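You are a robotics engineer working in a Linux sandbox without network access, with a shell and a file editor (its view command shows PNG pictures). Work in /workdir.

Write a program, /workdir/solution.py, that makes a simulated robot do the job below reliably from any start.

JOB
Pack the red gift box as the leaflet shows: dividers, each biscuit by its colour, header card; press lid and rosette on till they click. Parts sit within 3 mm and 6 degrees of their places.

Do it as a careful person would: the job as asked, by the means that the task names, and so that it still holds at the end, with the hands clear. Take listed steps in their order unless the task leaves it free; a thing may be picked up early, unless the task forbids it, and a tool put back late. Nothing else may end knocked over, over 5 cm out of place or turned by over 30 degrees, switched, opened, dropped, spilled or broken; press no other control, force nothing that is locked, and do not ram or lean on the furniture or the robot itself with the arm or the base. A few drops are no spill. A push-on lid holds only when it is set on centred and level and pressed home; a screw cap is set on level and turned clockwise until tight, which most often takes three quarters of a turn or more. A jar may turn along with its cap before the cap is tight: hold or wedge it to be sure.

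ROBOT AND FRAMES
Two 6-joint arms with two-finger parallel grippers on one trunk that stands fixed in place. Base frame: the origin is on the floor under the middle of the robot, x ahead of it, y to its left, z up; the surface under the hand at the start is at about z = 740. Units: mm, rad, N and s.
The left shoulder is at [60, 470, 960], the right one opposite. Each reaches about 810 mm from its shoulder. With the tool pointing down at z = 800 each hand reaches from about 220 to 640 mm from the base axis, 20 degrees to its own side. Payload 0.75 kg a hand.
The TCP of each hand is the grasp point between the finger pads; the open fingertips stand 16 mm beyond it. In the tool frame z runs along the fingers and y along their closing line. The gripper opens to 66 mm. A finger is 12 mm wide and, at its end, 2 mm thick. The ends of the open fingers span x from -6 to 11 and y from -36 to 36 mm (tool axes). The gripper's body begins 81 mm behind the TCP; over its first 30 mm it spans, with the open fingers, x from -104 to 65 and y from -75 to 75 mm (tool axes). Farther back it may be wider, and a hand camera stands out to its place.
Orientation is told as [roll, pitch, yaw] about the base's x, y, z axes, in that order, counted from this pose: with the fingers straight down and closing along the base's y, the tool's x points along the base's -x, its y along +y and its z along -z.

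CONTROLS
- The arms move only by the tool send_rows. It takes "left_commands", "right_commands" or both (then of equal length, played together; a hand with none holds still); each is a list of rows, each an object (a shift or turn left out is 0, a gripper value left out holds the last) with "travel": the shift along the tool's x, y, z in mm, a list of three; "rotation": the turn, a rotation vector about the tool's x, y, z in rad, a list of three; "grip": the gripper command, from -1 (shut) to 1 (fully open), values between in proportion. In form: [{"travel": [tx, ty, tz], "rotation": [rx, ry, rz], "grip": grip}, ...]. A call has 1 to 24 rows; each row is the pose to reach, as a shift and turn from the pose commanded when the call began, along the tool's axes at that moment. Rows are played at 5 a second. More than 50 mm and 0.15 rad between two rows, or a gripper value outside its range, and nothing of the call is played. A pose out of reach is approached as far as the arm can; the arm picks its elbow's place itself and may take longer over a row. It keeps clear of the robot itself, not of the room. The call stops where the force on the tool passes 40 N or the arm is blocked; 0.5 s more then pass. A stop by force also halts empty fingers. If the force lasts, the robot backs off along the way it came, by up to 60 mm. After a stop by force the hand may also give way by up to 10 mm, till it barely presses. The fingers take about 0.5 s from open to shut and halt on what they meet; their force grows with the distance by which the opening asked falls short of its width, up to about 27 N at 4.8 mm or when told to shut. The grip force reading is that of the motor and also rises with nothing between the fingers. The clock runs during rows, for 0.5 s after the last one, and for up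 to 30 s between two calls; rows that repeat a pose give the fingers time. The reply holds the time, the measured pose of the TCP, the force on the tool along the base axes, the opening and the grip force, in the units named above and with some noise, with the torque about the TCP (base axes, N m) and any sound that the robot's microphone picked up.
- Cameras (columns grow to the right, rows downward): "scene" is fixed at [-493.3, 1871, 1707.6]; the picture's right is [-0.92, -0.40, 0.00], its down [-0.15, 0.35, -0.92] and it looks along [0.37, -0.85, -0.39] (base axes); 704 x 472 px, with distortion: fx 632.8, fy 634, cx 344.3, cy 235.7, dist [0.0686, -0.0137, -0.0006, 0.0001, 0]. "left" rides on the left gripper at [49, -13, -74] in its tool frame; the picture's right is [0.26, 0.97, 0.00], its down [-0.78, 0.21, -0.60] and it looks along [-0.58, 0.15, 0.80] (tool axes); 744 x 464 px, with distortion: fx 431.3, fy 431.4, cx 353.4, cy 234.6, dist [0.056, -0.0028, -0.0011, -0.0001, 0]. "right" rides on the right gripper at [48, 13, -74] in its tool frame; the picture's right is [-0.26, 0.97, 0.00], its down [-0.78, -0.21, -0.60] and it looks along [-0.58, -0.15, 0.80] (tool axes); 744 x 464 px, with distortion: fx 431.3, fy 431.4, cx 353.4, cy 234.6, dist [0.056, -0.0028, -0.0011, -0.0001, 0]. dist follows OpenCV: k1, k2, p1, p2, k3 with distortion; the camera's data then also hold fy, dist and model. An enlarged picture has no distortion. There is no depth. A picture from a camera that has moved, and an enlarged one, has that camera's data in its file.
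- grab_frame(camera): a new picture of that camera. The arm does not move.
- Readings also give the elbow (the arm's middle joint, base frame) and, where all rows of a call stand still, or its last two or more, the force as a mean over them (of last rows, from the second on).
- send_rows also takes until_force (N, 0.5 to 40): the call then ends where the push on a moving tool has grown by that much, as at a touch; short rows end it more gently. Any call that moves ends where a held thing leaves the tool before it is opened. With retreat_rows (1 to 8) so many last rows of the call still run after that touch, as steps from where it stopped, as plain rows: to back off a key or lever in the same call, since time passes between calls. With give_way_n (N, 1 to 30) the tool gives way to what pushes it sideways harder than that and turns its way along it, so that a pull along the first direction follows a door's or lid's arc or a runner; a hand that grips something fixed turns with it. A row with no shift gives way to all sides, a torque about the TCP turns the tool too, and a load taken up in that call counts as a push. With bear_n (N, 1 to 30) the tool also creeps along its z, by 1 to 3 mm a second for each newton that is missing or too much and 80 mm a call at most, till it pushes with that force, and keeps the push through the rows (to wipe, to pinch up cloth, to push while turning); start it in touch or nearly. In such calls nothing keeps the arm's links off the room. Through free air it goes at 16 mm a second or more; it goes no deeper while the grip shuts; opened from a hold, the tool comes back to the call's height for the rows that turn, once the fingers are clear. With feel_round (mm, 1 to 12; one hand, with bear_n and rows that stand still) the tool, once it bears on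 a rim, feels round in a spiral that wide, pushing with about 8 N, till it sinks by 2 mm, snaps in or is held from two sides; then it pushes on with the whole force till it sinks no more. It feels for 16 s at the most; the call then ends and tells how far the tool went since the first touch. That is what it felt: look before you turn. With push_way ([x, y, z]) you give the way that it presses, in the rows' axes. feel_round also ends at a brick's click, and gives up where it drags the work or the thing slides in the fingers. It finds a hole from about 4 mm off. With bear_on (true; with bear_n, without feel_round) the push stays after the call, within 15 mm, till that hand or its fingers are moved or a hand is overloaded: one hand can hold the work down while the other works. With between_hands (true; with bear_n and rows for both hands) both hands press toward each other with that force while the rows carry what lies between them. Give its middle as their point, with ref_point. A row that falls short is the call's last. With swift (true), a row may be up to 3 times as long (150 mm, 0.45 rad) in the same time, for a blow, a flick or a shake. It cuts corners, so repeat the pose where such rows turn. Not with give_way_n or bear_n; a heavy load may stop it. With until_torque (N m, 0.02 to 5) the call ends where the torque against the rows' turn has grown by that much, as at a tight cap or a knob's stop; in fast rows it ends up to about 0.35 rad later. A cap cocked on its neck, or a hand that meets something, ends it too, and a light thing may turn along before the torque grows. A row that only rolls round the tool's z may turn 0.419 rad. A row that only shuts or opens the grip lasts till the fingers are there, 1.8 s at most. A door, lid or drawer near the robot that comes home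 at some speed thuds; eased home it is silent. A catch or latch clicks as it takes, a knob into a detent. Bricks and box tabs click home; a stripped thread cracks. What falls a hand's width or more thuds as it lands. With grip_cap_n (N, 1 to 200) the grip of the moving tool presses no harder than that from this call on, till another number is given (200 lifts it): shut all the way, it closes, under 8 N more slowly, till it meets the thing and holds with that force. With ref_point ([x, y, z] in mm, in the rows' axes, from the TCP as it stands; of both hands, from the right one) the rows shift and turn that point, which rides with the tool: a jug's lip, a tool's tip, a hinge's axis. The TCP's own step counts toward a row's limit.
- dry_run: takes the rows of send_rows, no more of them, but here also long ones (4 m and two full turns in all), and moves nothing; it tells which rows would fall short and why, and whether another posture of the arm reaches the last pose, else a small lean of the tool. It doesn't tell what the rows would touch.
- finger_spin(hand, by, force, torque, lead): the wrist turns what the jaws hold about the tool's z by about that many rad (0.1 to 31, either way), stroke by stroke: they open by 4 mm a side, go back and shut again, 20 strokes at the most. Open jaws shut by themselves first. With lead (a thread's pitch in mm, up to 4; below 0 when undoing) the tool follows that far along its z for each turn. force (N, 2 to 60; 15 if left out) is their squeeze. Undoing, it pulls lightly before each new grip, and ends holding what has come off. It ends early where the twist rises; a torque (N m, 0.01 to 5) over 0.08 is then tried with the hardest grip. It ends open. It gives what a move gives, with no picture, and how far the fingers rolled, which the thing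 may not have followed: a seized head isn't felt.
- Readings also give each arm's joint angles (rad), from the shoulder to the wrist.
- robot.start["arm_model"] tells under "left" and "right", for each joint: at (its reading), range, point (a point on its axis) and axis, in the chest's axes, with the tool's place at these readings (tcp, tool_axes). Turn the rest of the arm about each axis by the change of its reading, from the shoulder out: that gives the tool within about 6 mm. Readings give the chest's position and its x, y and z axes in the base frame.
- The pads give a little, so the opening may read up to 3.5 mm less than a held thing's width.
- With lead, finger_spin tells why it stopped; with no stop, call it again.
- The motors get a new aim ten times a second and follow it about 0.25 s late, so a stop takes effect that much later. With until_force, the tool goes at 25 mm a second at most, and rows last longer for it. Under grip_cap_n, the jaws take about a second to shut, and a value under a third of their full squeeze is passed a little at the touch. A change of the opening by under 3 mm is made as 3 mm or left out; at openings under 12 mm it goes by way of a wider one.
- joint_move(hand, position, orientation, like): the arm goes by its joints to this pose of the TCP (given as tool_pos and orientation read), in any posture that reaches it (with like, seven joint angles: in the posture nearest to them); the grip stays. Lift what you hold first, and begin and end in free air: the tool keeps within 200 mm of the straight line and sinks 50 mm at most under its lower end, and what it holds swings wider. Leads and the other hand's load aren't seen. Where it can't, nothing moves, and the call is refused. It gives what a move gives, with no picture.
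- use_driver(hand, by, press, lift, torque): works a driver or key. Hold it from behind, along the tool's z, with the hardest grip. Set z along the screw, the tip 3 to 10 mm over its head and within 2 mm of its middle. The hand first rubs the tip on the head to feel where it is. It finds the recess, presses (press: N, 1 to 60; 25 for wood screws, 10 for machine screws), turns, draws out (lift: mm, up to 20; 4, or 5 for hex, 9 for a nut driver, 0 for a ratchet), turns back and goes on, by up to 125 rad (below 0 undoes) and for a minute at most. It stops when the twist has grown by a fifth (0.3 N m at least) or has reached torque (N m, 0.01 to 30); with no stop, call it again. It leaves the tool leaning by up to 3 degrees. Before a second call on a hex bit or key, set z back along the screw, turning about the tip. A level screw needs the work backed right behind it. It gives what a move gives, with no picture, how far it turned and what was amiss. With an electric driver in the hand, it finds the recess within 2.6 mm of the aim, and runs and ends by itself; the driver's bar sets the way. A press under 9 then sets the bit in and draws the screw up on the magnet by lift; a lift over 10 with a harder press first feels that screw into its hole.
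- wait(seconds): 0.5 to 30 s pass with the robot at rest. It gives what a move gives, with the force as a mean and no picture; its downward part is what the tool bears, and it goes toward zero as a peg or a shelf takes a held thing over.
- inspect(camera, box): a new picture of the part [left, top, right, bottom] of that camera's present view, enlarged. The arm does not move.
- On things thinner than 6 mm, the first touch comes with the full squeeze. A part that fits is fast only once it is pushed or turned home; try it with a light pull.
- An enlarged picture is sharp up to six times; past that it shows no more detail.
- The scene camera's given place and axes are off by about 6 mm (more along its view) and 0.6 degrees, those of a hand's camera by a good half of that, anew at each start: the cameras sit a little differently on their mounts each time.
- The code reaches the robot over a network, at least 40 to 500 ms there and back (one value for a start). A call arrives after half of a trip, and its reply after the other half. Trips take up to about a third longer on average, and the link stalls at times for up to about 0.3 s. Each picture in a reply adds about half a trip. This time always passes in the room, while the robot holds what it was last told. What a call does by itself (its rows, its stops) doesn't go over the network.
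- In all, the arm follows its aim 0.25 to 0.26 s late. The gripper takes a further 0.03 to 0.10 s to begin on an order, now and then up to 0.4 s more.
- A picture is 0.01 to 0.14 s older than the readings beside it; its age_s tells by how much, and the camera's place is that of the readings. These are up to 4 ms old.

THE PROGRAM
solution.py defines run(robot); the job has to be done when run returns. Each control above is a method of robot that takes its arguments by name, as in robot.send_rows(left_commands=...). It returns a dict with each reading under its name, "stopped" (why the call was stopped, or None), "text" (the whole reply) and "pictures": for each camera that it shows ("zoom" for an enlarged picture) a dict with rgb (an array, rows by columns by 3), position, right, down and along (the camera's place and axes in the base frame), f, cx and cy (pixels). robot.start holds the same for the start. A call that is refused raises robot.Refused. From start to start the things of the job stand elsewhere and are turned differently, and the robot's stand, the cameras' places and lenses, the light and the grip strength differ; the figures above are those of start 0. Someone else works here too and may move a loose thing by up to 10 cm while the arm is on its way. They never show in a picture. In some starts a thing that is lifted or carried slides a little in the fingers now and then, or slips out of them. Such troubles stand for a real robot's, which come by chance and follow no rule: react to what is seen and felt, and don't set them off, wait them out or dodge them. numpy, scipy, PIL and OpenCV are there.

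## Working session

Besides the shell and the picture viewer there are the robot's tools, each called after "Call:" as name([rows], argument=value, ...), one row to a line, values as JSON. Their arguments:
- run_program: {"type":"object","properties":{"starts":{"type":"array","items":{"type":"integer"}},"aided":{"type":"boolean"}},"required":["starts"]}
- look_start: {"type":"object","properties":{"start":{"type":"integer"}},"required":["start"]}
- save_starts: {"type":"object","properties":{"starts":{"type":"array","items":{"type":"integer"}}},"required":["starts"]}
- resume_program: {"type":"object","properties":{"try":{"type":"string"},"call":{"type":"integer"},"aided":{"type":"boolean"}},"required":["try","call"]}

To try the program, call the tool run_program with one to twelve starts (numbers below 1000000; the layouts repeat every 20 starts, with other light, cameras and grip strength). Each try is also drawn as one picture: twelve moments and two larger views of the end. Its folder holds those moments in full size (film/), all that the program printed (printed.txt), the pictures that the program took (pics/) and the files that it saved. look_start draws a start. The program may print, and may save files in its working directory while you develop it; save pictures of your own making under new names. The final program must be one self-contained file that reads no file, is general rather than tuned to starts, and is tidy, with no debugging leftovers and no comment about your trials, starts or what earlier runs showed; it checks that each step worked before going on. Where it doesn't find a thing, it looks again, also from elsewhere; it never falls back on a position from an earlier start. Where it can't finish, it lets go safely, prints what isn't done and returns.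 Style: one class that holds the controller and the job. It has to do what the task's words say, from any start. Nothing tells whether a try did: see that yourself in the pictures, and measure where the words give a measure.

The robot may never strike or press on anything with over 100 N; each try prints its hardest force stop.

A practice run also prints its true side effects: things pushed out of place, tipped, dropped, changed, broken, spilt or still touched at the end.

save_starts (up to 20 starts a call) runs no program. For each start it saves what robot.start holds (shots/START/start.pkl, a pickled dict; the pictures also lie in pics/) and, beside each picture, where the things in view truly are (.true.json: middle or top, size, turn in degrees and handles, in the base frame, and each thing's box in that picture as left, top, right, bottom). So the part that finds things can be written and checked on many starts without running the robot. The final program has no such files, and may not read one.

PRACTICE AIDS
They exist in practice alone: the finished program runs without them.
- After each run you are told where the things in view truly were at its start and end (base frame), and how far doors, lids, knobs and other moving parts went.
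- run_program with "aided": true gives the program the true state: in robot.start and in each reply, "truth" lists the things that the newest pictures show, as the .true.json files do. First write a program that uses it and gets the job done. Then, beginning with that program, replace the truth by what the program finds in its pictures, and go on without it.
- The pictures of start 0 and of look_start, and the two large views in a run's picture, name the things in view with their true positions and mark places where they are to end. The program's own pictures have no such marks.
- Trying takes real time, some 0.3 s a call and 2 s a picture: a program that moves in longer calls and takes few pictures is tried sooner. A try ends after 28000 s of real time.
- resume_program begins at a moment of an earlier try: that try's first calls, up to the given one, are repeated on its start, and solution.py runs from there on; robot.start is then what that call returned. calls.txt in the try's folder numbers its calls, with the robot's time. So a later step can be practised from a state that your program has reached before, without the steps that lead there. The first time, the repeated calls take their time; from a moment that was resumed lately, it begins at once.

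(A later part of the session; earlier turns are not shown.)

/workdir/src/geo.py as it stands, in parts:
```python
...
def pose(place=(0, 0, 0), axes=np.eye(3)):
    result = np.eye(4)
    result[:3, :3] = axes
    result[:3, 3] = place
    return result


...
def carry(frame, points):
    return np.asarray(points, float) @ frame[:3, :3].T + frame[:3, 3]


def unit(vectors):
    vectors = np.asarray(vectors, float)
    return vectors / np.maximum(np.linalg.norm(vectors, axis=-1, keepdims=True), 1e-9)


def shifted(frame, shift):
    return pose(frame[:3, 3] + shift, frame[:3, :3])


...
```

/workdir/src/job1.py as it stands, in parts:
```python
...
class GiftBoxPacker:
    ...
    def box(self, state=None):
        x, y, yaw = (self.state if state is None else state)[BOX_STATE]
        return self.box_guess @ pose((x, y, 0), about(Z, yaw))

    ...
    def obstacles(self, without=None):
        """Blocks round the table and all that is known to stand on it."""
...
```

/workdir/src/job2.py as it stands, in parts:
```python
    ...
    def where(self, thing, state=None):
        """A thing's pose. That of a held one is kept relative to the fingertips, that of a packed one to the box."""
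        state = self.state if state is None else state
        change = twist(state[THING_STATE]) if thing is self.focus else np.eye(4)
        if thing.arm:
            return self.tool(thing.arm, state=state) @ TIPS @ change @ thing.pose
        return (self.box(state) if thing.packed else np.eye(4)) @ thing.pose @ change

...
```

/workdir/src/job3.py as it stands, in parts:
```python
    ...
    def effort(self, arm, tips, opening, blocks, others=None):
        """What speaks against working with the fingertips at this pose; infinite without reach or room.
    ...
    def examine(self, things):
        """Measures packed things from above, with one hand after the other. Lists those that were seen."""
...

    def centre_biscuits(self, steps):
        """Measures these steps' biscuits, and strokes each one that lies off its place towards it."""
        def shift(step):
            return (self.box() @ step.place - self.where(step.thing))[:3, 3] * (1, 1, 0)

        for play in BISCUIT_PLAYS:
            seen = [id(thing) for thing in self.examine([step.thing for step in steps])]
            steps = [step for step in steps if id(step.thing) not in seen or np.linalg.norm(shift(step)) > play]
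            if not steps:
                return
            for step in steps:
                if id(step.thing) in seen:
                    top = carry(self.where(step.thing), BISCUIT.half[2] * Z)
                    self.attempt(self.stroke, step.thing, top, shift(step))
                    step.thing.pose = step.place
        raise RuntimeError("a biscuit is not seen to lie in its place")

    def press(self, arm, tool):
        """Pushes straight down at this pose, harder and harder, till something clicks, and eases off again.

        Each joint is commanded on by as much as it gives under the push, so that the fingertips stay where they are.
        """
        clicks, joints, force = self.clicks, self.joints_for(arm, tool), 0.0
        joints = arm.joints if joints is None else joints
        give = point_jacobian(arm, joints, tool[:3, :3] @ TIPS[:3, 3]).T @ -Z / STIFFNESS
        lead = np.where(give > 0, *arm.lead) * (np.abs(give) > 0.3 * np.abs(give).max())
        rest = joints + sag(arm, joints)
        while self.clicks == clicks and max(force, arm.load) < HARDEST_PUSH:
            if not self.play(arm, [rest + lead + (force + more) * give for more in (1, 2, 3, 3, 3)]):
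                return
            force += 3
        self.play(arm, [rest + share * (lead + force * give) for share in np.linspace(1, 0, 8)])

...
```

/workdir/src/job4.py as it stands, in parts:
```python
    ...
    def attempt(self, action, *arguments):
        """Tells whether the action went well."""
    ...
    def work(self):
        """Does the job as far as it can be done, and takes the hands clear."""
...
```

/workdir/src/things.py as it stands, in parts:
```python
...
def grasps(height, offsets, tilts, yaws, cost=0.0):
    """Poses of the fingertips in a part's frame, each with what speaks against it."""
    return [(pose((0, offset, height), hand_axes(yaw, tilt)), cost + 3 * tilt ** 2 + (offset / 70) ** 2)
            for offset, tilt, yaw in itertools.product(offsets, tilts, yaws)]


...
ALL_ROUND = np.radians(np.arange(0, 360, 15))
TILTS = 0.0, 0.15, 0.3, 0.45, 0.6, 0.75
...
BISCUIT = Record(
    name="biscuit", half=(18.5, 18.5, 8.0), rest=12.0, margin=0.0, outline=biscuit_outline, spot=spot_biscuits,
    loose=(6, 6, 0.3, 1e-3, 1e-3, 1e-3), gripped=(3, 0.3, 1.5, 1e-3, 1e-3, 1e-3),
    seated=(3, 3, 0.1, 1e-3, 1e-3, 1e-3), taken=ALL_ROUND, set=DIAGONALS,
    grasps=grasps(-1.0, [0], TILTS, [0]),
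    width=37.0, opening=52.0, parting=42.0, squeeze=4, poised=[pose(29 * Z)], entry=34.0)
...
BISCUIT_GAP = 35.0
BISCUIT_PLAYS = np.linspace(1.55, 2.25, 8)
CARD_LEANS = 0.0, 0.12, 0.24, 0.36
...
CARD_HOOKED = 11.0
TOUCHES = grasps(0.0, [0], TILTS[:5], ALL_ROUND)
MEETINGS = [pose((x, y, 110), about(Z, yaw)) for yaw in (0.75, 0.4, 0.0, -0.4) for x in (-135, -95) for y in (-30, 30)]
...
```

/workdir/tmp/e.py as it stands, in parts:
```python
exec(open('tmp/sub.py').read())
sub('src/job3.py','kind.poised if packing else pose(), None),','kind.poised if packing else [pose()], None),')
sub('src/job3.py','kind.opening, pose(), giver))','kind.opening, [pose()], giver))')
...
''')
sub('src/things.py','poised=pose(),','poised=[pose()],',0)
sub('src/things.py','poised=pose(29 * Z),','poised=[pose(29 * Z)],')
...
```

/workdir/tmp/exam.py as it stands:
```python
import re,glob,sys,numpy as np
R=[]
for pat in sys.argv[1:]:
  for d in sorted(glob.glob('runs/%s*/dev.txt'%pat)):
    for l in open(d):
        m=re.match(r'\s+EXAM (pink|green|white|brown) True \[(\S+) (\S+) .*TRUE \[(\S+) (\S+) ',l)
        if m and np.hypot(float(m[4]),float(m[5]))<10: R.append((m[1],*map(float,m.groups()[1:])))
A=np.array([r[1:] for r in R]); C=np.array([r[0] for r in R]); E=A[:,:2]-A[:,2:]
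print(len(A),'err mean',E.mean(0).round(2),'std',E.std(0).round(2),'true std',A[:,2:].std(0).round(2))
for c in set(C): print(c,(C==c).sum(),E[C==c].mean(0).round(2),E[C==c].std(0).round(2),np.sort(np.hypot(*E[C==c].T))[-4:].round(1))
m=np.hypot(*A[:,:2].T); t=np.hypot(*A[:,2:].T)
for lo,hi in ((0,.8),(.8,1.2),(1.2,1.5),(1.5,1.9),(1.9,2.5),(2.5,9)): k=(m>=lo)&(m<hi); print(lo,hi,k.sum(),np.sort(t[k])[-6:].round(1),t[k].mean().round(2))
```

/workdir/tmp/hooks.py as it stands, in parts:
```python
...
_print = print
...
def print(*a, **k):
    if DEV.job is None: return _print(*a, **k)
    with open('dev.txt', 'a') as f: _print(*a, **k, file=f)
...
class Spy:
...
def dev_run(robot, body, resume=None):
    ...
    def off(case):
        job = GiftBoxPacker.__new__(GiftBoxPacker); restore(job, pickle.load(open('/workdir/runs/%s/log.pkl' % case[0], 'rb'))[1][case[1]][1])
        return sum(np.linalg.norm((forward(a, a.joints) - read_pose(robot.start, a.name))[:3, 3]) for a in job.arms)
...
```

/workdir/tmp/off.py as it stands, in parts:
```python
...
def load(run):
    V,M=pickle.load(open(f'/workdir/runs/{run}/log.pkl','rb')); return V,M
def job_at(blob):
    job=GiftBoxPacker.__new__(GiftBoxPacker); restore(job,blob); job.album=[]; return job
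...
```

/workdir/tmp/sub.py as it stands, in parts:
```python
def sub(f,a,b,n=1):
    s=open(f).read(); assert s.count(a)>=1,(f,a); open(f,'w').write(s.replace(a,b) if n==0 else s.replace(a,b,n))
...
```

```bash
cd /workdir; cat tmp/exd.py; cat tmp/off.py; cat src/job2.py; python tmp/exam.py 061; python tmp/exam.py 054 056; python tmp/exam.py 04; nproc
```

```text
import sys,glob,pickle,numpy as np,copy
exec(open('tmp/off.py').read())
DEV.quiet=True
def pairs(run):
    V,M=load(run)
    if 'step16' not in M or not V[-1]['truth']: return
    lo,hi=M['step16'][0],M.get('step17',M['end'])[0]
    E=[v for v in V if v['who']=='examine' and lo<=v['call']<=hi]
    for a,b in zip(E,E[1:]):
        if a['arm']=='left' and b['arm']=='right' and b['n']==a['n']+1: yield V,a,b
def setup(run,V,a,b):
    job=job_at(b['state']); views=[get_view(run,d,job) for d in (a,b)]
    views[0].camera=job.camera(views[0]); job.sight_box(views[1],(4,2,1))
    T={}
    for d in (a,b):
        for t in d['truth'] or []: T[t['name'],tuple(t['centre'])]=t
    return job,views,list(T.values())
def truths(job,T):
    B=job.box(); D=[]
    for t in T:
        if 'divider' in t['name']:
            p=carry(inverse(B),t['centre'])[:2]; D.append(p-np.array([np.sign(p[0])*24,0] if 'long' in t['name'] else [0,np.round(p[1]/48)*48]))
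    e=np.mean(D,0); out=[]
    for i,step in enumerate(job.steps):
        if step.kind is BISCUIT and step.thing is not None:
            C=[(carry(inverse(B),t['centre'])[:2]-e-step.place[:2,3],t['yaw']) for t in T if 'biscuit' in t['name']]
            c=min(C,key=lambda c:np.linalg.norm(c[0]))
            if np.linalg.norm(c[0])<8: out.append((i,step,*c))
    return out
if __name__=='__main__':
  R=[]
  for pat in sys.argv[2:]:
    for d in sorted(glob.glob('runs/%s*/log.pkl'%pat)):
        run=d.split('/')[1]
        try: P=list(pairs(run))
        except Exception as e: continue
        for k,(V,a,b) in enumerate(P):
          try:
            job,views,T=setup(run,V,a,b); tr=truths(job,T)
          except Exception as e: _print(run,repr(e)); break
          for i,step,c,yaw in tr:
            th=step.thing; th.pose=step.place.copy()
            at=job.where(th)[:3,3]
            pts=level_grid((at[:2],(20,20)),at[2]-TABLE+5.5,0.4); rad=np.linalg.norm(pts[...,:2]-at[:2],axis=-1)
            shown=[plan_view(v,pts)[1][rad<15].mean()>0.95 for v in views]
            place=spot_hole(views,at)
            if place is None: continue
            st,db=job.state.copy(),job.doubt.copy()
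            hole=carry(inverse(job.box()),place)[:2]-step.place[:2,3]; res=[]
            for s in (0.2,1.0):
                th.pose=pose(carry(inverse(job.box()),place),step.place[:3,:3]); job.attend(th,np.multiply(BISCUIT.seated,s))
                ok=job.sight(th,views,(1.5,0.8)); res.append((ok,(th.pose-step.place)[:2,3].copy()))
                if s==0.2: 
                    cen=carry(job.box(),step.place[:3,3]+np.r_[c,0])
                    g=level_grid(((0,0),(24,24)),0,0.4)*(1,1,0); g=g@about(Z,np.radians(yaw)).T+cen+5.5*Z
                    for v in views: v.camera=job.camera(v)
                    crops=[plan_view(v,g) for v in views]; eyes=[v.camera[:3,3]-cen for v in views]
                job.state,job.doubt=st.copy(),db.copy()
            R.append(dict(run=run,k=k,i=i,colour=th.colour,true=c,yaw=yaw,hole=hole,both=res[0],line=res[1],shown=shown,crops=[(r.astype(np.uint8),m) for r,m in crops],eyes=eyes,cell=step.place[:2,3]))
        _print(run,len(P),len(R),flush=True)
  pickle.dump(R,open(sys.argv[1],'wb'))
# offline helpers: load a dev run
import subprocess,glob,json
_p=['geo','vis','things','arm']+sorted(f[13:-3] for f in glob.glob('/workdir/src/job*.py'))
exec(compile(''.join(open(f'/workdir/src/{p}.py').read() for p in _p)+open('/workdir/tmp/hooks.py').read(),'lib','exec'))
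_d=open('/workdir/tmp/dev.py').read()
exec(_d[_d.index('def sheet'):_d.index('def views_of')]); exec(_d[_d.index('def ortho'):_d.index('def box_model')])
def load(run):
    V,M=pickle.load(open(f'/workdir/runs/{run}/log.pkl','rb')); return V,M
def job_at(blob):
    job=GiftBoxPacker.__new__(GiftBoxPacker); restore(job,blob); job.album=[]; return job
def get_view(run,d,job):
    rgb=cv2.imread(f'/workdir/runs/{run}/view_%03d.png'%d['n'])[:,:,::-1].astype(np.float32)*np.float32(d['balance']); rgb=np.minimum(rgb,np.float32(255*min(d['balance'])))
    v=Record(rgb=rgb,focal=d['focal'],centre=d['centre'],arm=getattr(job,d['arm']),joints=d['joints'],gap=d['gap'],n=d['n'],camera=d['camera'])
    v.free=free_of_robot(v,[carry(inverse(job.mount(v.arm)),(FINGER+v.gap/2*Y)*(1,s,1)) for s in (1,-1)]); return v
def move_to(job,v):
    r={}
    for a in job.arms:
        T=forward(a,v.joints if a is v.arm else a.joints); r[a.name+'_tool_pos']=T[:3,3]; r[a.name+'_orientation']=Rotation.from_matrix(T[:3,:3]@DOWN).as_euler('xyz'); r[a.name+'_ft_force']=[0,0,0]; r[a.name+'_finger_gap']=v.gap if a is v.arm else a.gap
    job.take(r); v.camera=job.camera(v)
def album(run,first=4):
    V,M=load(run); job=job_at(V[4]['state']); out=[]; seen={'left':0,'right':0}; q=DEV.quiet; DEV.quiet=True
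    for d in V[4:]:
        v=get_view(run,d,job); move_to(job,v)
        if d['n']==4: job.box_guess=spot_box([v])[0]
        seen[d['arm']]+=job.sight_box(v,(25,16,10,6,3,1.5,1) if seen[d['arm']]<3 else (12,8,4,2,1)); v.camera=job.camera(v); out.append(v)
    st=job.state.copy()
    for a in job.arms: st[a.flex]=0
    for v in out: v.camera=job.camera(v,st)
    DEV.quiet=q
    return job,[v for v in out if v.n>=first],V
def up(im): return np.clip(im,0,255).astype(np.uint8).transpose(1,0,2)[::-1,::-1,::-1].copy()

    # ------------------------------------------------------------ finding the parts

    def where(self, thing, state=None):
        """A thing's pose. That of a held one is kept relative to the fingertips, that of a packed one to the box."""
        state = self.state if state is None else state
        change = twist(state[THING_STATE]) if thing is self.focus else np.eye(4)
        if thing.arm:
            return self.tool(thing.arm, state=state) @ TIPS @ change @ thing.pose
        return (self.box(state) if thing.packed else np.eye(4)) @ thing.pose @ change

    def attend(self, thing, spread):
        """Takes a thing's pose into the belief, with this doubt about it."""
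        self.focus = thing
        self.doubt[THING_STATE] = self.doubt[:, THING_STATE] = 0
        self.doubt[THING_STATE, THING_STATE] = np.diag(np.square(spread))

    def attend_held(self, thing, share=1.0):
        """Attends to a part that hangs freely in the fingers: they centre it, and lay a flat one into their plane."""
        normal = thing.pose[:3, 0]
        align = turn(np.cross(normal, Y) * np.sign(normal[1]) * (thing.kind in FLAT))
        thing.pose = pose(thing.pose[:3, 3] * (1, 0, 1), align @ thing.pose[:3, :3])
        self.attend(thing, np.multiply(thing.kind.gripped, (share, 1, share, 1, share, 1)))

    def outline(self, thing):
        """A thing's outline, without what walls and dividers hide and without yellow before yellow."""
        frame, walls = self.where(thing), self.walls()
        dividers = [block(self.where(other), np.add(other.kind.half, 2.0)) for other in self.things
                    if other is not thing and other.kind in DIVIDERS]

        def visible(eye):
            edges = thing.kind.outline(thing, eye)
            rays = carry(frame, eye), carry(frame, np.vstack([edge.points for edge in edges]))
            hidden = crossed(*rays, walls, -3.0) | crossed(*rays, dividers, 200.0 if thing.kind in DIVIDERS else -3.0)
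            for edge, part in zip(edges, np.split(hidden, np.cumsum([len(edge.points) for edge in edges]))):
                thin(edge, ~part)
            return edges
        return visible

    def sight(self, thing, views, reaches, guesses=()):
        """Corrects the belief by the outlines of a thing, the box and its fittings. Tells whether the thing was seen.

        The guesses are changes of the thing's pose that are tried where it is not seen as expected.
        Less is asked of the clear lid where it is watched over the box; while that hangs free, the best guess wins.
        """
        shown = [thing] + [other for other in self.things
                           if other is not thing and other.packed and other.kind in FITTINGS]
        plain = 0.6 if thing.kind is LID and len(views) > 1 else 1.0

        def layout(state):
            frames = [self.where(other, state) for other in shown] + [self.box(state)]
            cameras = [inverse(self.camera(view, state)) for view in views]
            return [(view, outline, into @ frame)
                    for outline, frame in zip(outlines, frames) for view, into in zip(views, cameras)]

        best, most = None, 0
        for guess in (np.zeros(6), *guesses):
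            self.state[THING_STATE] = guess
            outlines = [self.outline(other) for other in shown] + [box_outline]
            result = fit(layout, self.state, self.doubt, reaches)
            hits, expected = result.hits[:len(views)].sum(0), plain * result.expected[:len(views)].sum(0)
            seen = hits[0] >= max(15, 0.45 * expected[0]) and np.all(hits >= 0.35 * expected - 1.5)
            score = hits[0] * (0.77 if guess.any() else 1.0)
            if seen and result.strain < 70 and score > most:
                best, most = result, score
                if thing.kind is not LID or thing.lodged:
                    break
        self.state[THING_STATE] = 0
        if best:
            self.adopt(best)
        return best is not None

    def overlook(self, arm, place, swing=0.0, aside=0.45):
        """A picture from high over a place on the table, or None."""
        self.open_wide(arm)
        target, azimuth = np.r_[place[:2], TABLE + 20], self.bearing(arm, place) + swing
        tool = self.vantage(arm, target, 340, azimuth, aside - 0.15, aside, alone=True)
        if tool is None or self.route(arm, self.joints_for(arm, tool)) is None:
            return None
        self.go(arm, tool)
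        view = self.snap(arm)
        self.sight_box(view, (5, 2.5, 1))
        return view

    def spot(self, kind, views, area):
        """Things of a kind that lie loose in an area: on the table, but neither in the box nor on the leaflet."""
        taken = [block(self.box(), (*BOX.half, 100)), block(self.leaflet, (150, LEAFLET.half_width, 300), (140, 0, 0))]
        return [Record(kind=kind, colour=colour, pose=pose((*frame[:2, 3], TABLE + kind.rest), frame[:3, :3]),
                       arm=None, lodged=False, packed=False)
                for frame, colour in kind.spot(views, area, kind)
                if clearance(frame[:3, 3][None], taken) > 8 and frame[0, 3] > self.box()[0, 3] - WORKPLACE[0]]

    def note(self, views, area):
        """Notes the loose parts that these pictures show, in place of what was known to lie there."""
        views, found = [view for view in views if view is not None], []
        wanted = [kind for kind in KINDS if any(step.kind is kind and step.thing is None for step in self.steps)]
        kept = [thing for thing in self.things if thing.packed or thing.arm]
        loose = [thing for thing in self.things if not (thing.packed or thing.arm)]
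        for thing in [*(thing for kind in wanted if views for thing in self.spot(kind, views, area)), *loose]:
            if clearance(thing.pose[None, :3, 3], [block(other.pose, other.kind.half) for other in found]) > 12:
                found.append(thing)
        self.things, self.focus = kept + found, None

    def survey(self):
        """Looks over the whole table, each time from other sides."""
        swing, views, middle = (0.0, 0.35, -0.35, 0.7, -0.7)[self.surveys % 5], [], self.box()[:2, 3]
        self.surveys += 1
        for arm in self.arms:
            self.park(self.other(arm))
            for x, y, inward in SURVEY:
                views.append(self.overlook(arm, middle + (x, arm.side * y), swing - arm.side * inward))
        self.note(views, (middle, WORKPLACE))

    def candidates(self, step):
        return [thing for thing in self.things if thing.kind is step.kind and thing.colour == step.colour
                and not any(thing is other.thing for other in self.steps)]

    def all_found(self):
        names = [step.name for step in self.steps]
        return all(len(self.candidates(step)) >= names.count(step.name) for step in self.steps)

    def lose(self, thing):
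        """Forgets a thing that is not where it was believed to be; it will be looked for round there."""
        self.lost.append((thing, self.where(thing)[:2, 3]))
        self.things, self.focus = [other for other in self.things if other is not thing], None

    def landed(self, thing, place):
        """Tells whether a part that was lost there has fallen into a place of its own. Only a biscuit may stay so."""
        for step in self.steps:
            if step.thing is None and step.kind is thing.kind and step.colour == thing.colour \
                    and np.linalg.norm((self.box() @ step.place)[:2, 3] - place) < 40:
                thing.pose, thing.packed, thing.lodged = step.place, True, False
                if self.examine([thing]):
                    self.things.append(thing)
                    step.thing = thing if thing.kind is BISCUIT else None
                    return True
        return False

    def search(self):
        while self.lost:
            thing, place = self.lost.pop()
            if not self.landed(thing, place):
                arm = self.left if place[1] > 0 else self.right
                self.note([self.overlook(arm, place, swing) for swing in (0.7, 0.0, -0.7)], (place, (220, 220)))
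146 err mean [-0.26 -0.12] std [0.61 0.58] true std [0.83 0.84]
white 38 [-0.41 -0.12] [0.64 0.65] [1.5 1.6 1.7 1.9]
brown 39 [-0.4  -0.01] [0.64 0.53] [1.5 1.7 1.7 1.8]
green 38 [-0.15 -0.16] [0.52 0.5 ] [1.2 1.2 1.4 1.6]
pink 31 [-0.04 -0.23] [0.54 0.63] [1.4 1.5 1.7 1.7]
0 0.8 61 [1.4 1.4 1.4 1.5 1.7 2.5] 0.74
0.8 1.2 35 [1.3 1.3 1.4 1.6 1.8 1.8] 0.9
1.2 1.5 20 [1.9 2.  2.  2.1 2.2 2.4] 1.39
1.5 1.9 17 [1.6 1.8 2.  2.2 2.3 2.7] 1.42
1.9 2.5 8 [1.1 1.3 1.6 1.7 2.  2.1] 1.45
2.5 9 5 [1.4 1.8 1.9 2.2 2.8] 2.03
168 err mean [-0.17 -0.23] std [0.65 0.61] true std [0.83 0.86]
pink 36 [-0.15 -0.24] [0.64 0.43] [1.3 1.6 1.6 1.6]
brown 44 [-0.18 -0.21] [0.61 0.63] [1.5 1.6 1.6 1.7]
white 44 [-0.21 -0.2 ] [0.56 0.67] [1.6 1.7 1.8 2. ]
green 44 [-0.15 -0.25] [0.75 0.66] [1.7 1.8 2.  2.2]
0 0.8 65 [1.3 1.4 1.4 1.4 1.4 1.6] 0.79
0.8 1.2 39 [1.4 1.4 1.5 1.7 1.7 2.3] 0.9
1.2 1.5 35 [1.8 1.8 2.1 2.2 2.2 2.2] 1.23
1.5 1.9 15 [1.6 1.6 1.9 2.  3.  3. ] 1.43
1.9 2.5 13 [1.8 1.8 1.8 2.5 2.5 2.6] 1.56
2.5 9 1 [2.4] 2.41
282 err mean [-0.3  -0.07] std [0.54 0.66] true std [0.93 0.91]
white 82 [-0.46 -0.01] [0.55 0.68] [1.7 1.8 1.8 2. ]
green 70 [-0.12 -0.08] [0.52 0.59] [1.2 1.9 1.9 2.1]
brown 79 [-0.38 -0.11] [0.52 0.63] [1.6 1.7 1.8 1.9]
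pink 51 [-0.19 -0.09] [0.5  0.73] [1.8 1.8 1.9 2. ]
0 0.8 114 [1.5 1.6 1.6 1.7 1.8 2.1] 0.75
0.8 1.2 66 [1.7 1.8 1.9 2.  2.  2.4] 0.98
1.2 1.5 42 [1.6 1.7 1.8 2.2 2.4 2.6] 1.22
1.5 1.9 31 [1.8 1.9 2.1 2.3 2.4 2.5] 1.26
1.9 2.5 20 [2.2 2.3 2.4 2.4 2.5 3.4] 1.8
2.5 9 9 [2.4 2.5 2.7 4.4 5.7 6.2] 3.26
2
```

```bash
cd /workdir; cat > tmp/bx.py <<'E'
import sys,glob,pickle,numpy as np
exec(open('tmp/off.py').read())
A=[]
for d in sorted(glob.glob('runs/064*/log.pkl'))+sorted(glob.glob('runs/061*/log.pkl')):
    V,M=load(d.split('/')[1]); o=[]; last=None
    for v in V:
        T=v['truth'] or []
        b=[t for t in T if t['name'].endswith('box')]
        if not b: continue
        last=b[0]
        D=[t for t in T if 'divider' in t['name'] and abs(t['centre'][2]-758)<1.5 and np.hypot(*(np.array(t['centre'])-b[0]['centre'])[:2])<70]
        job=job_at(v['state']) if len(D)>=4 and v['n']%3==0 else None
        if job: o.append((*(np.mean([np.array(t['centre'][:2])-b[0]['centre'][:2] for t in D],0) if len(D)==5 else (np.nan,np.nan)),*(job.box()[:2,3]-b[0]['centre'][:2])))
    if o: A.append(np.nanmean(o,0)); _print(d[5:18],len(o),A[-1].round(2))
_print(last,np.nanmean(A,0))
E
python tmp/bx.py 2>&1 | tail -30
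```

```text
/workdir/tmp/bx.py:15: RuntimeWarning: Mean of empty slice
  _print(last,np.nanmean(A,0))
None nan
```

```bash
cd /workdir; python - <<'E'
import pickle,glob,json
exec(open('tmp/off.py').read())
V,M=load('064_start100')
import collections
print(collections.Counter(t['name'] for v in V for t in v['truth'] or []))
for v in V[4:6]: print([t for t in v['truth'] if 'box' in t['name']])
f=glob.glob('shots/100[0]/pics/*scene.true.json')+glob.glob('shots/0/pics/*scene.true.json'); print(f)
print(open(f[0]).read()[:1500])
E
```

```text
Counter({'iced biscuit': 3080, 'short divider': 840, 'long divider': 560})
[]
[]
['shots/1000/pics/000_scene.true.json', 'shots/0/pics/000_scene.true.json']
{"time_s": 0.0, "things": [{"name": "long divider", "centre": [364.0, -300.0, 762.0], "size": [190.0, 2.0, 28.0], "yaw": -90.0, "tilt": 0, "foot_top_z": [748.0, 776.0], "box": [380, 162, 418, 208]}, {"name": "long divider", "centre": [396.0, -300.0, 762.0], "size": [190.0, 2.0, 28.0], "yaw": -90.0, "tilt": 0, "foot_top_z": [748.0, 776.0], "box": [380, 159, 405, 190]}, {"name": "short divider", "centre": [268.0, -300.0, 762.0], "size": [141.0, 2.0, 28.0], "yaw": -90.0, "tilt": 0, "foot_top_z": [748.0, 776.0], "box": [429, 175, 456, 215]}, {"name": "short divider", "centre": [300.0, -300.0, 762.0], "size": [141.0, 2.0, 28.0], "yaw": -90.0, "tilt": 0, "foot_top_z": [748.0, 776.0], "box": [413, 172, 442, 211]}, {"name": "short divider", "centre": [332.0, -300.0, 762.0], "size": [141.0, 2.0, 28.0], "yaw": -90.0, "tilt": 0, "foot_top_z": [748.0, 776.0], "box": [399, 169, 428, 208]}, {"name": "iced biscuit", "centre": [391.0, 292.0, 752.0], "size": [37.0, 37.0, 16.0], "yaw": -143.0, "tilt": 0, "foot_top_z": [744.0, 760.0], "box": [189, 338, 218, 361]}, {"name": "iced biscuit", "centre":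 [314.0, 166.0, 752.0], "size": [37.0, 37.0, 16.0], "yaw": -48.0, "tilt": 0, "foot_top_z": [744.0, 760.0], "box": [287, 306, 313, 327]}, {"name": "iced biscuit", "centre": [318.0, 232.0, 752.0], "size": [37.0, 37.0, 16.0], "yaw": -31.0, "tilt": 0, "foot_top_z": [744.0, 760.0], "box": [259, 331, 285, 353]}, {"name": "iced biscuit", "centre": [330.0, 367.0, 752.0], "size": [37.0, 37.0, 16.0], "yaw": 30.
```

```bash
cd /workdir; sed -n 615,680p runs/064_start126/dev.txt | cut -c1-190; python - <<'E'
exec(open('tmp/off.py').read())
V,M=load('064_start126'); job=job_at(M['step16'][1])
print(job.box()[:2,3])
import time
for step in job.steps:
    if step.kind is BISCUIT and step.place[0,3]>-10:
        th=step.thing; point=carry(job.box()@step.place,8*Z); blocks=job.obstacles(th); over=pose(point+3*Z); o=[]
        for tilt in (0,0.15,0.3,0.45,0.6,0.75,0.9):
            o.append([round(min(job.effort(arm,over@t,0.0,blocks) for t,c in grasps(0.0,[0],[tilt],ALL_ROUND)),1) for arm in job.arms])
        print(step.place[:2,3],np.array(o).min(1))
E
```

```text
   sight True v256 50/50 rest 0/0 s0 102% in box [-151.0 -386.6 13.2 | -0.1 -0.1 -105.0] 
   slide True [-0.7 0.5 -0.7 | 0.2 0.3 -0.1] [-0. -0. -1.] gap 59.8 call 941
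   settle 0 True [-0.7 0.5 -0.7 | 0.2 0.3 -0.1]
   slide True [0.0 -0.3 -0.9 | -0.1 -0.1 0.0] [ 5.  0. -1.] gap 59.8 call 942
   settle 0 True [0.0 -0.3 -0.9 | -0.1 -0.1 0.0]
   slide True [-1.1 0.9 -1.9 | 0.3 0.3 0.2] [ 2.  1. -1.] gap 42.8 call 944
   slide True [1.0 -0.0 -0.4 | -0.1 0.0 0.0] [3. 2. 0.] gap 42.8 call 948
   sight True v257 101/124 rest 212/525 s10 81% in box [1.7 -0.2 75.2 | 2.0 -3.1 45.0] in hand [0.3 0.1 1.8 | -0.9 -3.6 0.1]
   slide True [-0.5 -1.6 -0.7 | -0.3 0.3 -0.2] [-10.  -9.  -2.] gap 42.8 call 951
   settle 1 True [0.5 0.8 0.5 | 0.2 -0.1 0.2]
   sight True v259 96/119 rest 205/505 s4 80% in box [0.6 0.8 71.4 | 1.1 0.2 45.4] in hand [0.2 0.3 2.0 | -1.8 -3.6 0.3]
   settle 3 True [-0.2 0.3 1.3 | -0.1 0.3 0.0]
   settle 0 True [-0.2 0.3 0.0 | -0.1 0.3 0.0]
   slide True [-1.5 -0.7 -1.5 | -0.0 0.1 0.1] [ 2.  2. -2.] gap 42.6 call 959
   sight True v261 86/113 rest 197/495 s23 76% in box [-1.4 -0.6 59.9 | 3.5 -8.6 45.4] in hand [0.1 0.3 2.1 | -2.0 -12.8 0.2]
   SINKS 8 False height 10.5
   slide True [-1.8 -1.7 -7.2 | -0.5 0.5 -0.1] [ 7.  5. -2.] gap 42.6 call 962
   sight True v263 94/123 rest 233/545 s13 77% in box [-2.8 -1.9 78.2 | 7.2 -17.5 45.3] in hand [-0.3 0.2 1.8 | -1.9 -23.0 -0.0]
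Trouble: the right arm cannot reach along its way
   slide True [-1.6 -1.5 -7.6 | -0.4 0.6 0.1] [-2. -2. -2.] gap 42.6 call 965
Trouble: the right arm cannot reach its goal
   slide True [-0.6 -0.5 -8.0 | -0.3 0.5 -0.1] [14. 12.  0.] gap 42.6 call 966
Trouble: the right arm cannot reach its goal
   slide True [-1.3 -1.1 -9.0 | -0.5 0.5 -0.0] [16. 14. -1.] gap 42.6 call 967
   slide True [-1.1 0.2 -0.6 | -0.0 0.2 -0.1] [ 0.  1. -2.] gap 42.6 call 970
   settle 1 True [-0.4 -0.2 -0.4 | -0.1 0.0 0.2]
   slide True [-0.5 -0.3 -0.8 | 0.1 0.1 0.4] [ 1.  2. -1.] gap 42.6 call 972
   slide True [-3.7 0.2 -0.8 | 0.1 0.2 0.3] [-0. -1. -0.] gap 59.6 call 974
PICK rosette None right cost 9.6 at [ 388.27 -444.34]  to [-133.93  -65.4    13.  ] offset 0.0 tilt 0.00 call 981 view 267
   sight True v267 70/72 rest 0/0 s1 99% in box [-150.4 -387.5 12.8 | -0.1 -0.0 -0.1] 
   slide True [-1.2 0.5 0.1 | -0.1 0.2 0.2] [-3.  1. -1.] gap 59.6 call 985
   settle 1 True [0.1 -0.7 0.2 | -0.0 -0.1 -0.2]
   slide True [-0.1 -0.4 -1.2 | -0.1 0.0 0.2] [ 2.  1. -3.] gap 59.6 call 987
   settle 0 True [-0.1 -0.4 -1.2 | -0.1 0.0 0.2]
   slide True [-2.4 -0.2 -0.5 | -0.1 0.2 0.1] [ 2. -0. -2.] gap 42.8 call 989
   slide True [-1.0 -0.3 0.6 | -0.1 0.1 0.0] [-2. -1. -1.] gap 42.8 call 991
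   settle 1 True [0.3 0.2 0.7 | 0.1 -0.2 0.2]
   slide True [-0.6 0.7 0.4 | 0.3 0.2 -0.1] [-3. -3. -1.] gap 42.8 call 993
   slide True [-1.5 -1.4 -5.2 | -0.2 0.3 -0.1] [ 0.  1. -3.] gap 59.8 call 995
PICK rosette None right cost 2.4 at [ 402.86 -123.93]  to [ 0.  0. 53.] offset 0.0 tilt 0.45 call 995 view 268
   sight True v268 42/49 rest 177/410 s4 77% in box [-133.8 -64.9 13.4 | 0.1 -0.1 44.9] 
   slide True [-0.7 0.1 -0.1 | 0.0 0.2 0.3] [-0.  0. -1.] gap 59.8 call 1000
   settle 0 True [-0.7 0.1 -0.1 | 0.0 0.2 0.3]
   slide True [0.3 -0.2 1.0 | 0.0 -0.1 -0.3] [ 6.  5. -1.] gap 59.8 call 1001
   settle 0 True [0.3 -0.2 1.0 | 0.0 -0.1 -0.3]
   slide True [-1.4 -1.7 -2.7 | -0.4 0.4 -0.0] [-4. -4. -3.] gap 42.8 call 1003
   slide True [-1.5 0.7 0.8 | 0.1 -0.0 0.1] [-3. -2. -1.] gap 42.8 call 1006
   sight True v269 92/124 rest 187/520 s11 71% in box [0.1 2.1 77.2 | 2.9 -4.4 45.2] in hand [-0.4 0.3 3.7 | -1.1 -5.0 0.1]
   slide True [-1.3 -0.1 -1.4 | -0.0 0.4 -0.1] [-7. -6. -0.] gap 42.8 call 1009
   settle 1 True [0.0 0.5 -1.0 | 0.0 -0.0 -0.1]
   sight True v271 90/119 rest 212/507 s11 69% in box [-0.7 0.4 70.6 | 0.6 0.9 45.1] in hand [-0.1 0.4 3.5 | -1.9 -4.5 0.3]
   settle 2 True [0.5 0.1 -1.4 | -0.3 0.2 0.1]
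   settle 0 True [0.5 0.1 0.0 | -0.3 0.2 0.1]
   slide True [-0.5 0.4 0.1 | 0.0 0.2 0.3] [-6. -4.  1.] gap 42.8 call 1016
   sight True v273 77/111 rest 176/441 s6 67% in box [-0.4 0.4 60.9 | 1.8 -3.8 45.3] in hand [-0.3 0.4 4.2 | -2.0 -8.8 0.2]
   SINKS 8 True height 9.6
   slide True [1.2 2.4 1.4 | 0.4 -0.4 0.1] [17. 14.  4.] gap 42.8 call 1020
   sight True v275 79/98 rest 153/435 s6 74% in box [0.0 1.0 53.7 | 0.5 -0.7 45.1] in hand [-0.2 0.3 4.0 | -2.1 -9.1 0.3]
   SINKS -1 True height 1.1
   slide True [-0.6 -0.6 -6.1 | -0.4 0.5 -0.1] [-7. -6. -4.] gap 55.9 call 1024
   sight True v277 67/111 rest 217/499 s8 61% in box [-0.3 0.5 54.4 | 0.8 -1.3 45.0] 
   LEFT rosette True [-0.3 0.5 1.4 | 1.2 -0.9 -0.0] 
   fit sight_box<touch v279 65/66 rest 0/0 s1 100%
   slide True [0.2 1.1 2.9 | 0.2 -0.0 0.0] [4. 4. 1.] gap 0.0 call 1031
   settle 1 True [0.9 0.4 0.6 | 0.0 0.0 0.1]
   slide True [0.3 0.2 2.2 | 0.1 -0.1 0.1] [-2. -2.  1.] gap 0.0 call 1033
[537.27 -57.49]
[ 0. 72.] [inf inf inf 1.7 1.7 inf inf]
[ 0. 24.] [inf inf 2.1 1.2 1.4 inf inf]
[  0. -24.] [inf 2.  1.  0.9 1.3 inf inf]
[  0. -72.] [2.2 1.  0.8 1.  1.8 inf inf]
[48. 72.] [inf inf inf inf  3. inf inf]
[48. 24.] [inf inf inf inf 1.8 inf inf]
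[ 48. -24.] [inf inf 6.4 1.3 1.5 inf inf]
[ 48. -72.] [inf inf 1.2 1.1 1.6 inf inf]
```

```bash
cd /workdir; python - <<'E'
exec(open('tmp/off.py').read())
V,M=load('064_start126'); job=job_at(M['step16'][1])
g0=job.box_guess.copy()
for by in (0,50):
  job.box_guess=shifted(g0,np.array([3,by,0]))
  print(job.box()[:2,3])
  for step in job.steps:
    if step.kind is BISCUIT and step.place[0,3]>10:
      for off in ((0,0),(-4,0),(4,0),(-3,3),(-3,-3)):
        th=step.thing; point=carry(job.box()@step.place,np.r_[off,8]); blocks=job.obstacles(th); over=pose(point+3*Z); o=[]
        for tilt in (0.3,0.38,0.45,0.5,0.55,0.6,0.65,0.7):
            o.append([round(min(job.effort(arm,over@t,0.0,blocks) for t,c in grasps(0.0,[0],[tilt],ALL_ROUND)),1) for arm in job.arms])
        print(step.place[:2,3],off,np.array(o).min(1))
E
```

```text
[540.27 -57.49]
[48. 72.] (0, 0) [inf inf inf inf 6.6 3.2 6.6 inf]
[48. 72.] (-4, 0) [inf inf inf inf inf inf inf inf]
[48. 72.] (4, 0) [inf inf inf inf inf 3.4 6.6 6.3]
[48. 72.] (-3, 3) [inf inf inf inf inf inf inf inf]
[48. 72.] (-3, -3) [inf inf inf inf 6.2 inf inf inf]
[48. 24.] (0, 0) [inf inf inf 2.4 1.9 1.8 2.1 inf]
[48. 24.] (-4, 0) [inf inf inf 2.7 2.6 2.8 6.7 inf]
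[48. 24.] (4, 0) [inf inf inf 5.9 2.  1.7 1.7 1.9]
[48. 24.] (-3, 3) [inf inf inf 2.7 2.4 2.5 2.7 6.8]
[48. 24.] (-3, -3) [inf inf 6.4 2.4 2.3 inf inf inf]
[ 48. -24.] (0, 0) [inf 1.7 1.4 1.3 1.3 1.5 1.9 3.4]
[ 48. -24.] (-4, 0) [6.4 1.9 1.7 1.8 2.  2.3 2.8 7.7]
[ 48. -24.] (4, 0) [inf 1.8 1.3 1.2 1.2 1.2 1.3 1.6]
[ 48. -24.] (-3, 3) [inf 1.9 1.6 1.6 1.8 2.  2.4 3.2]
[ 48. -24.] (-3, -3) [6.  1.7 1.5 1.6 1.9 2.4 2.9 inf]
[ 48. -72.] (0, 0) [1.3 1.1 1.1 1.2 1.3 1.6 2.2 3.3]
[ 48. -72.] (-4, 0) [1.3 1.3 1.5 1.6 2.  2.6 inf inf]
[ 48. -72.] (4, 0) [1.4 1.1 1.1 1.1 1.2 1.4 1.7 2.4]
[ 48. -72.] (-3, 3) [1.3 1.2 1.3 1.4 1.7 2.1 2.7 inf]
[ 48. -72.] (-3, -3) [1.3 1.2 1.3 1.5 1.7 2.1 2.7 inf]
[540.27  -7.49]
[48. 72.] (0, 0) [inf 2.5 1.8 1.7 1.7 1.9 2.4 3.6]
[48. 72.] (-4, 0) [inf 2.3 1.9 2.  2.5 3.1 inf inf]
[48. 72.] (4, 0) [inf 6.1 1.9 1.8 1.7 1.7 2.  2.5]
[48. 72.] (-3, 3) [inf 2.5 2.  2.  2.2 2.6 3.1 inf]
[48. 72.] (-3, -3) [inf 2.5 1.8 1.7 1.9 2.8 3.2 inf]
[48. 24.] (0, 0) [inf inf inf inf 5.5 2.1 2.3 inf]
[48. 24.] (-4, 0) [inf inf inf inf 3.1 3.1 inf inf]
[48. 24.] (4, 0) [inf inf inf inf 6.  2.3 2.  2.1]
[48. 24.] (-3, 3) [inf inf inf 6.6 2.7 inf inf inf]
[48. 24.] (-3, -3) [inf inf inf inf 6.1 2.9 2.8 inf]
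[ 48. -24.] (0, 0) [inf inf inf 5.5 2.  1.9 2.1 inf]
[ 48. -24.] (-4, 0) [inf inf inf 2.8 2.7 2.8 6.8 inf]
[ 48. -24.] (4, 0) [inf inf inf 6.1 2.1 1.8 1.7 1.9]
[ 48. -24.] (-3, 3) [inf inf inf 5.8 2.5 2.5 2.7 6.8]
[ 48. -24.] (-3, -3) [inf inf inf 2.4 2.3 inf inf inf]
[ 48. -72.] (0, 0) [inf 1.9 1.5 1.5 1.6 1.8 2.3 3.4]
[ 48. -72.] (-4, 0) [6.7 1.9 1.8 1.9 2.3 2.8 inf inf]
[ 48. -72.] (4, 0) [inf 2.1 1.6 1.5 1.5 1.6 1.9 2.4]
[ 48. -72.] (-3, 3) [inf 1.9 1.6 1.6 1.9 2.5 2.9 inf]
[ 48. -72.] (-3, -3) [6.5 2.  1.7 1.8 2.1 2.4 2.9 inf]
```

```bash
cd /workdir; cp -r src tmp/src_064; python - <<'E'
exec(open('tmp/sub.py').read())
s=open('src/job3.py').read()
a=s.index('    def centre_biscuits'); b=s.index('    def press(self')
new='''    def centre_biscuits(self, steps):
        """Measures these steps' biscuits, and strokes each one that lies off its place towards it.

        A biscuit trails the fingertips by some slack, which is learnt from what each stroke leaves undone.
        """
        cells = [Record(thing=step.thing, place=step.place, way=np.zeros(3), slack=BISCUIT_SLACK) for step in steps]

        def shift(cell):
            return (self.box() @ cell.place - self.where(cell.thing))[:3, 3] * (1, 1, 0)

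        for play in BISCUIT_PLAYS:
            seen = [id(thing) for thing in self.examine([cell.thing for cell in cells])]
            cells = [cell for cell in cells if id(cell.thing) not in seen or np.linalg.norm(shift(cell)) > play]
            if not cells:
                return
            for cell in cells:
                if id(cell.thing) in seen:
                    cell.slack = np.clip(cell.slack + 0.5 * shift(cell) @ cell.way, 0.0, 3.0)
                    cell.way, top = unit(shift(cell)), carry(self.where(cell.thing), BISCUIT.half[2] * Z)
                    self.attempt(self.stroke, cell.thing, top, shift(cell) + cell.slack * cell.way)
                    cell.thing.pose = cell.place
        raise RuntimeError("a biscuit is not seen to lie in its place")

'''
open('src/job3.py','w').write(s[:a]+new+s[b:])
sub('src/things.py','BISCUIT_PLAYS = np.linspace(1.55, 2.25, 8)','BISCUIT_SLACK = 1.1\nBISCUIT_PLAYS = np.linspace(1.45, 2.15, 8)')
sub('src/things.py','TOUCHES = grasps(0.0, [0], TILTS[:5], ALL_ROUND)','TOUCHES = grasps(0.0, [0], (*TILTS[:5], 0.53), ALL_ROUND)')
E
cat > tmp/exp.py <<'E'
def body(job):
    rng=np.random.default_rng(int(abs(job.left.joints.sum())*1e4))
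    lower=job.lower
    def off_lower(arm,place):
        if rng.uniform()<0.6:
            a=rng.uniform(0,2*np.pi); d=rng.uniform(1.5,3)*np.r_[np.cos(a),np.sin(a),0]; print('OFFSET',d); place=shifted(place,d)
        lower(arm,place)
    job.lower=off_lower
    job.work()
def run(robot): dev_run(robot, body)
E
python tmp/build.py tmp/exp.py; python -c "import solution"; cat tmp/build.py; grep -n "def unit" -A3 src/geo.py
```

```text
2316 lines
import sys,glob
parts=['geo','vis','things','arm']+sorted(f[13:-3] for f in glob.glob('/workdir/src/job*.py'))
s=''.join(open(f'/workdir/src/{p}.py').read() for p in parts)
if len(sys.argv)>1:
    s+=open('/workdir/tmp/hooks.py').read()
    for f in sys.argv[1:]:
        s+='\n'+(open(f).read() if f.endswith('.py') else f)+'\n'
compile(s,'solution.py','exec')
open('/workdir/solution.py','w').write(s)
print(len(s.splitlines()),'lines')
57:def unit(vectors):
58-    vectors = np.asarray(vectors, float)
59-    return vectors / np.maximum(np.linalg.norm(vectors, axis=-1, keepdims=True), 1e-9)
60-
```

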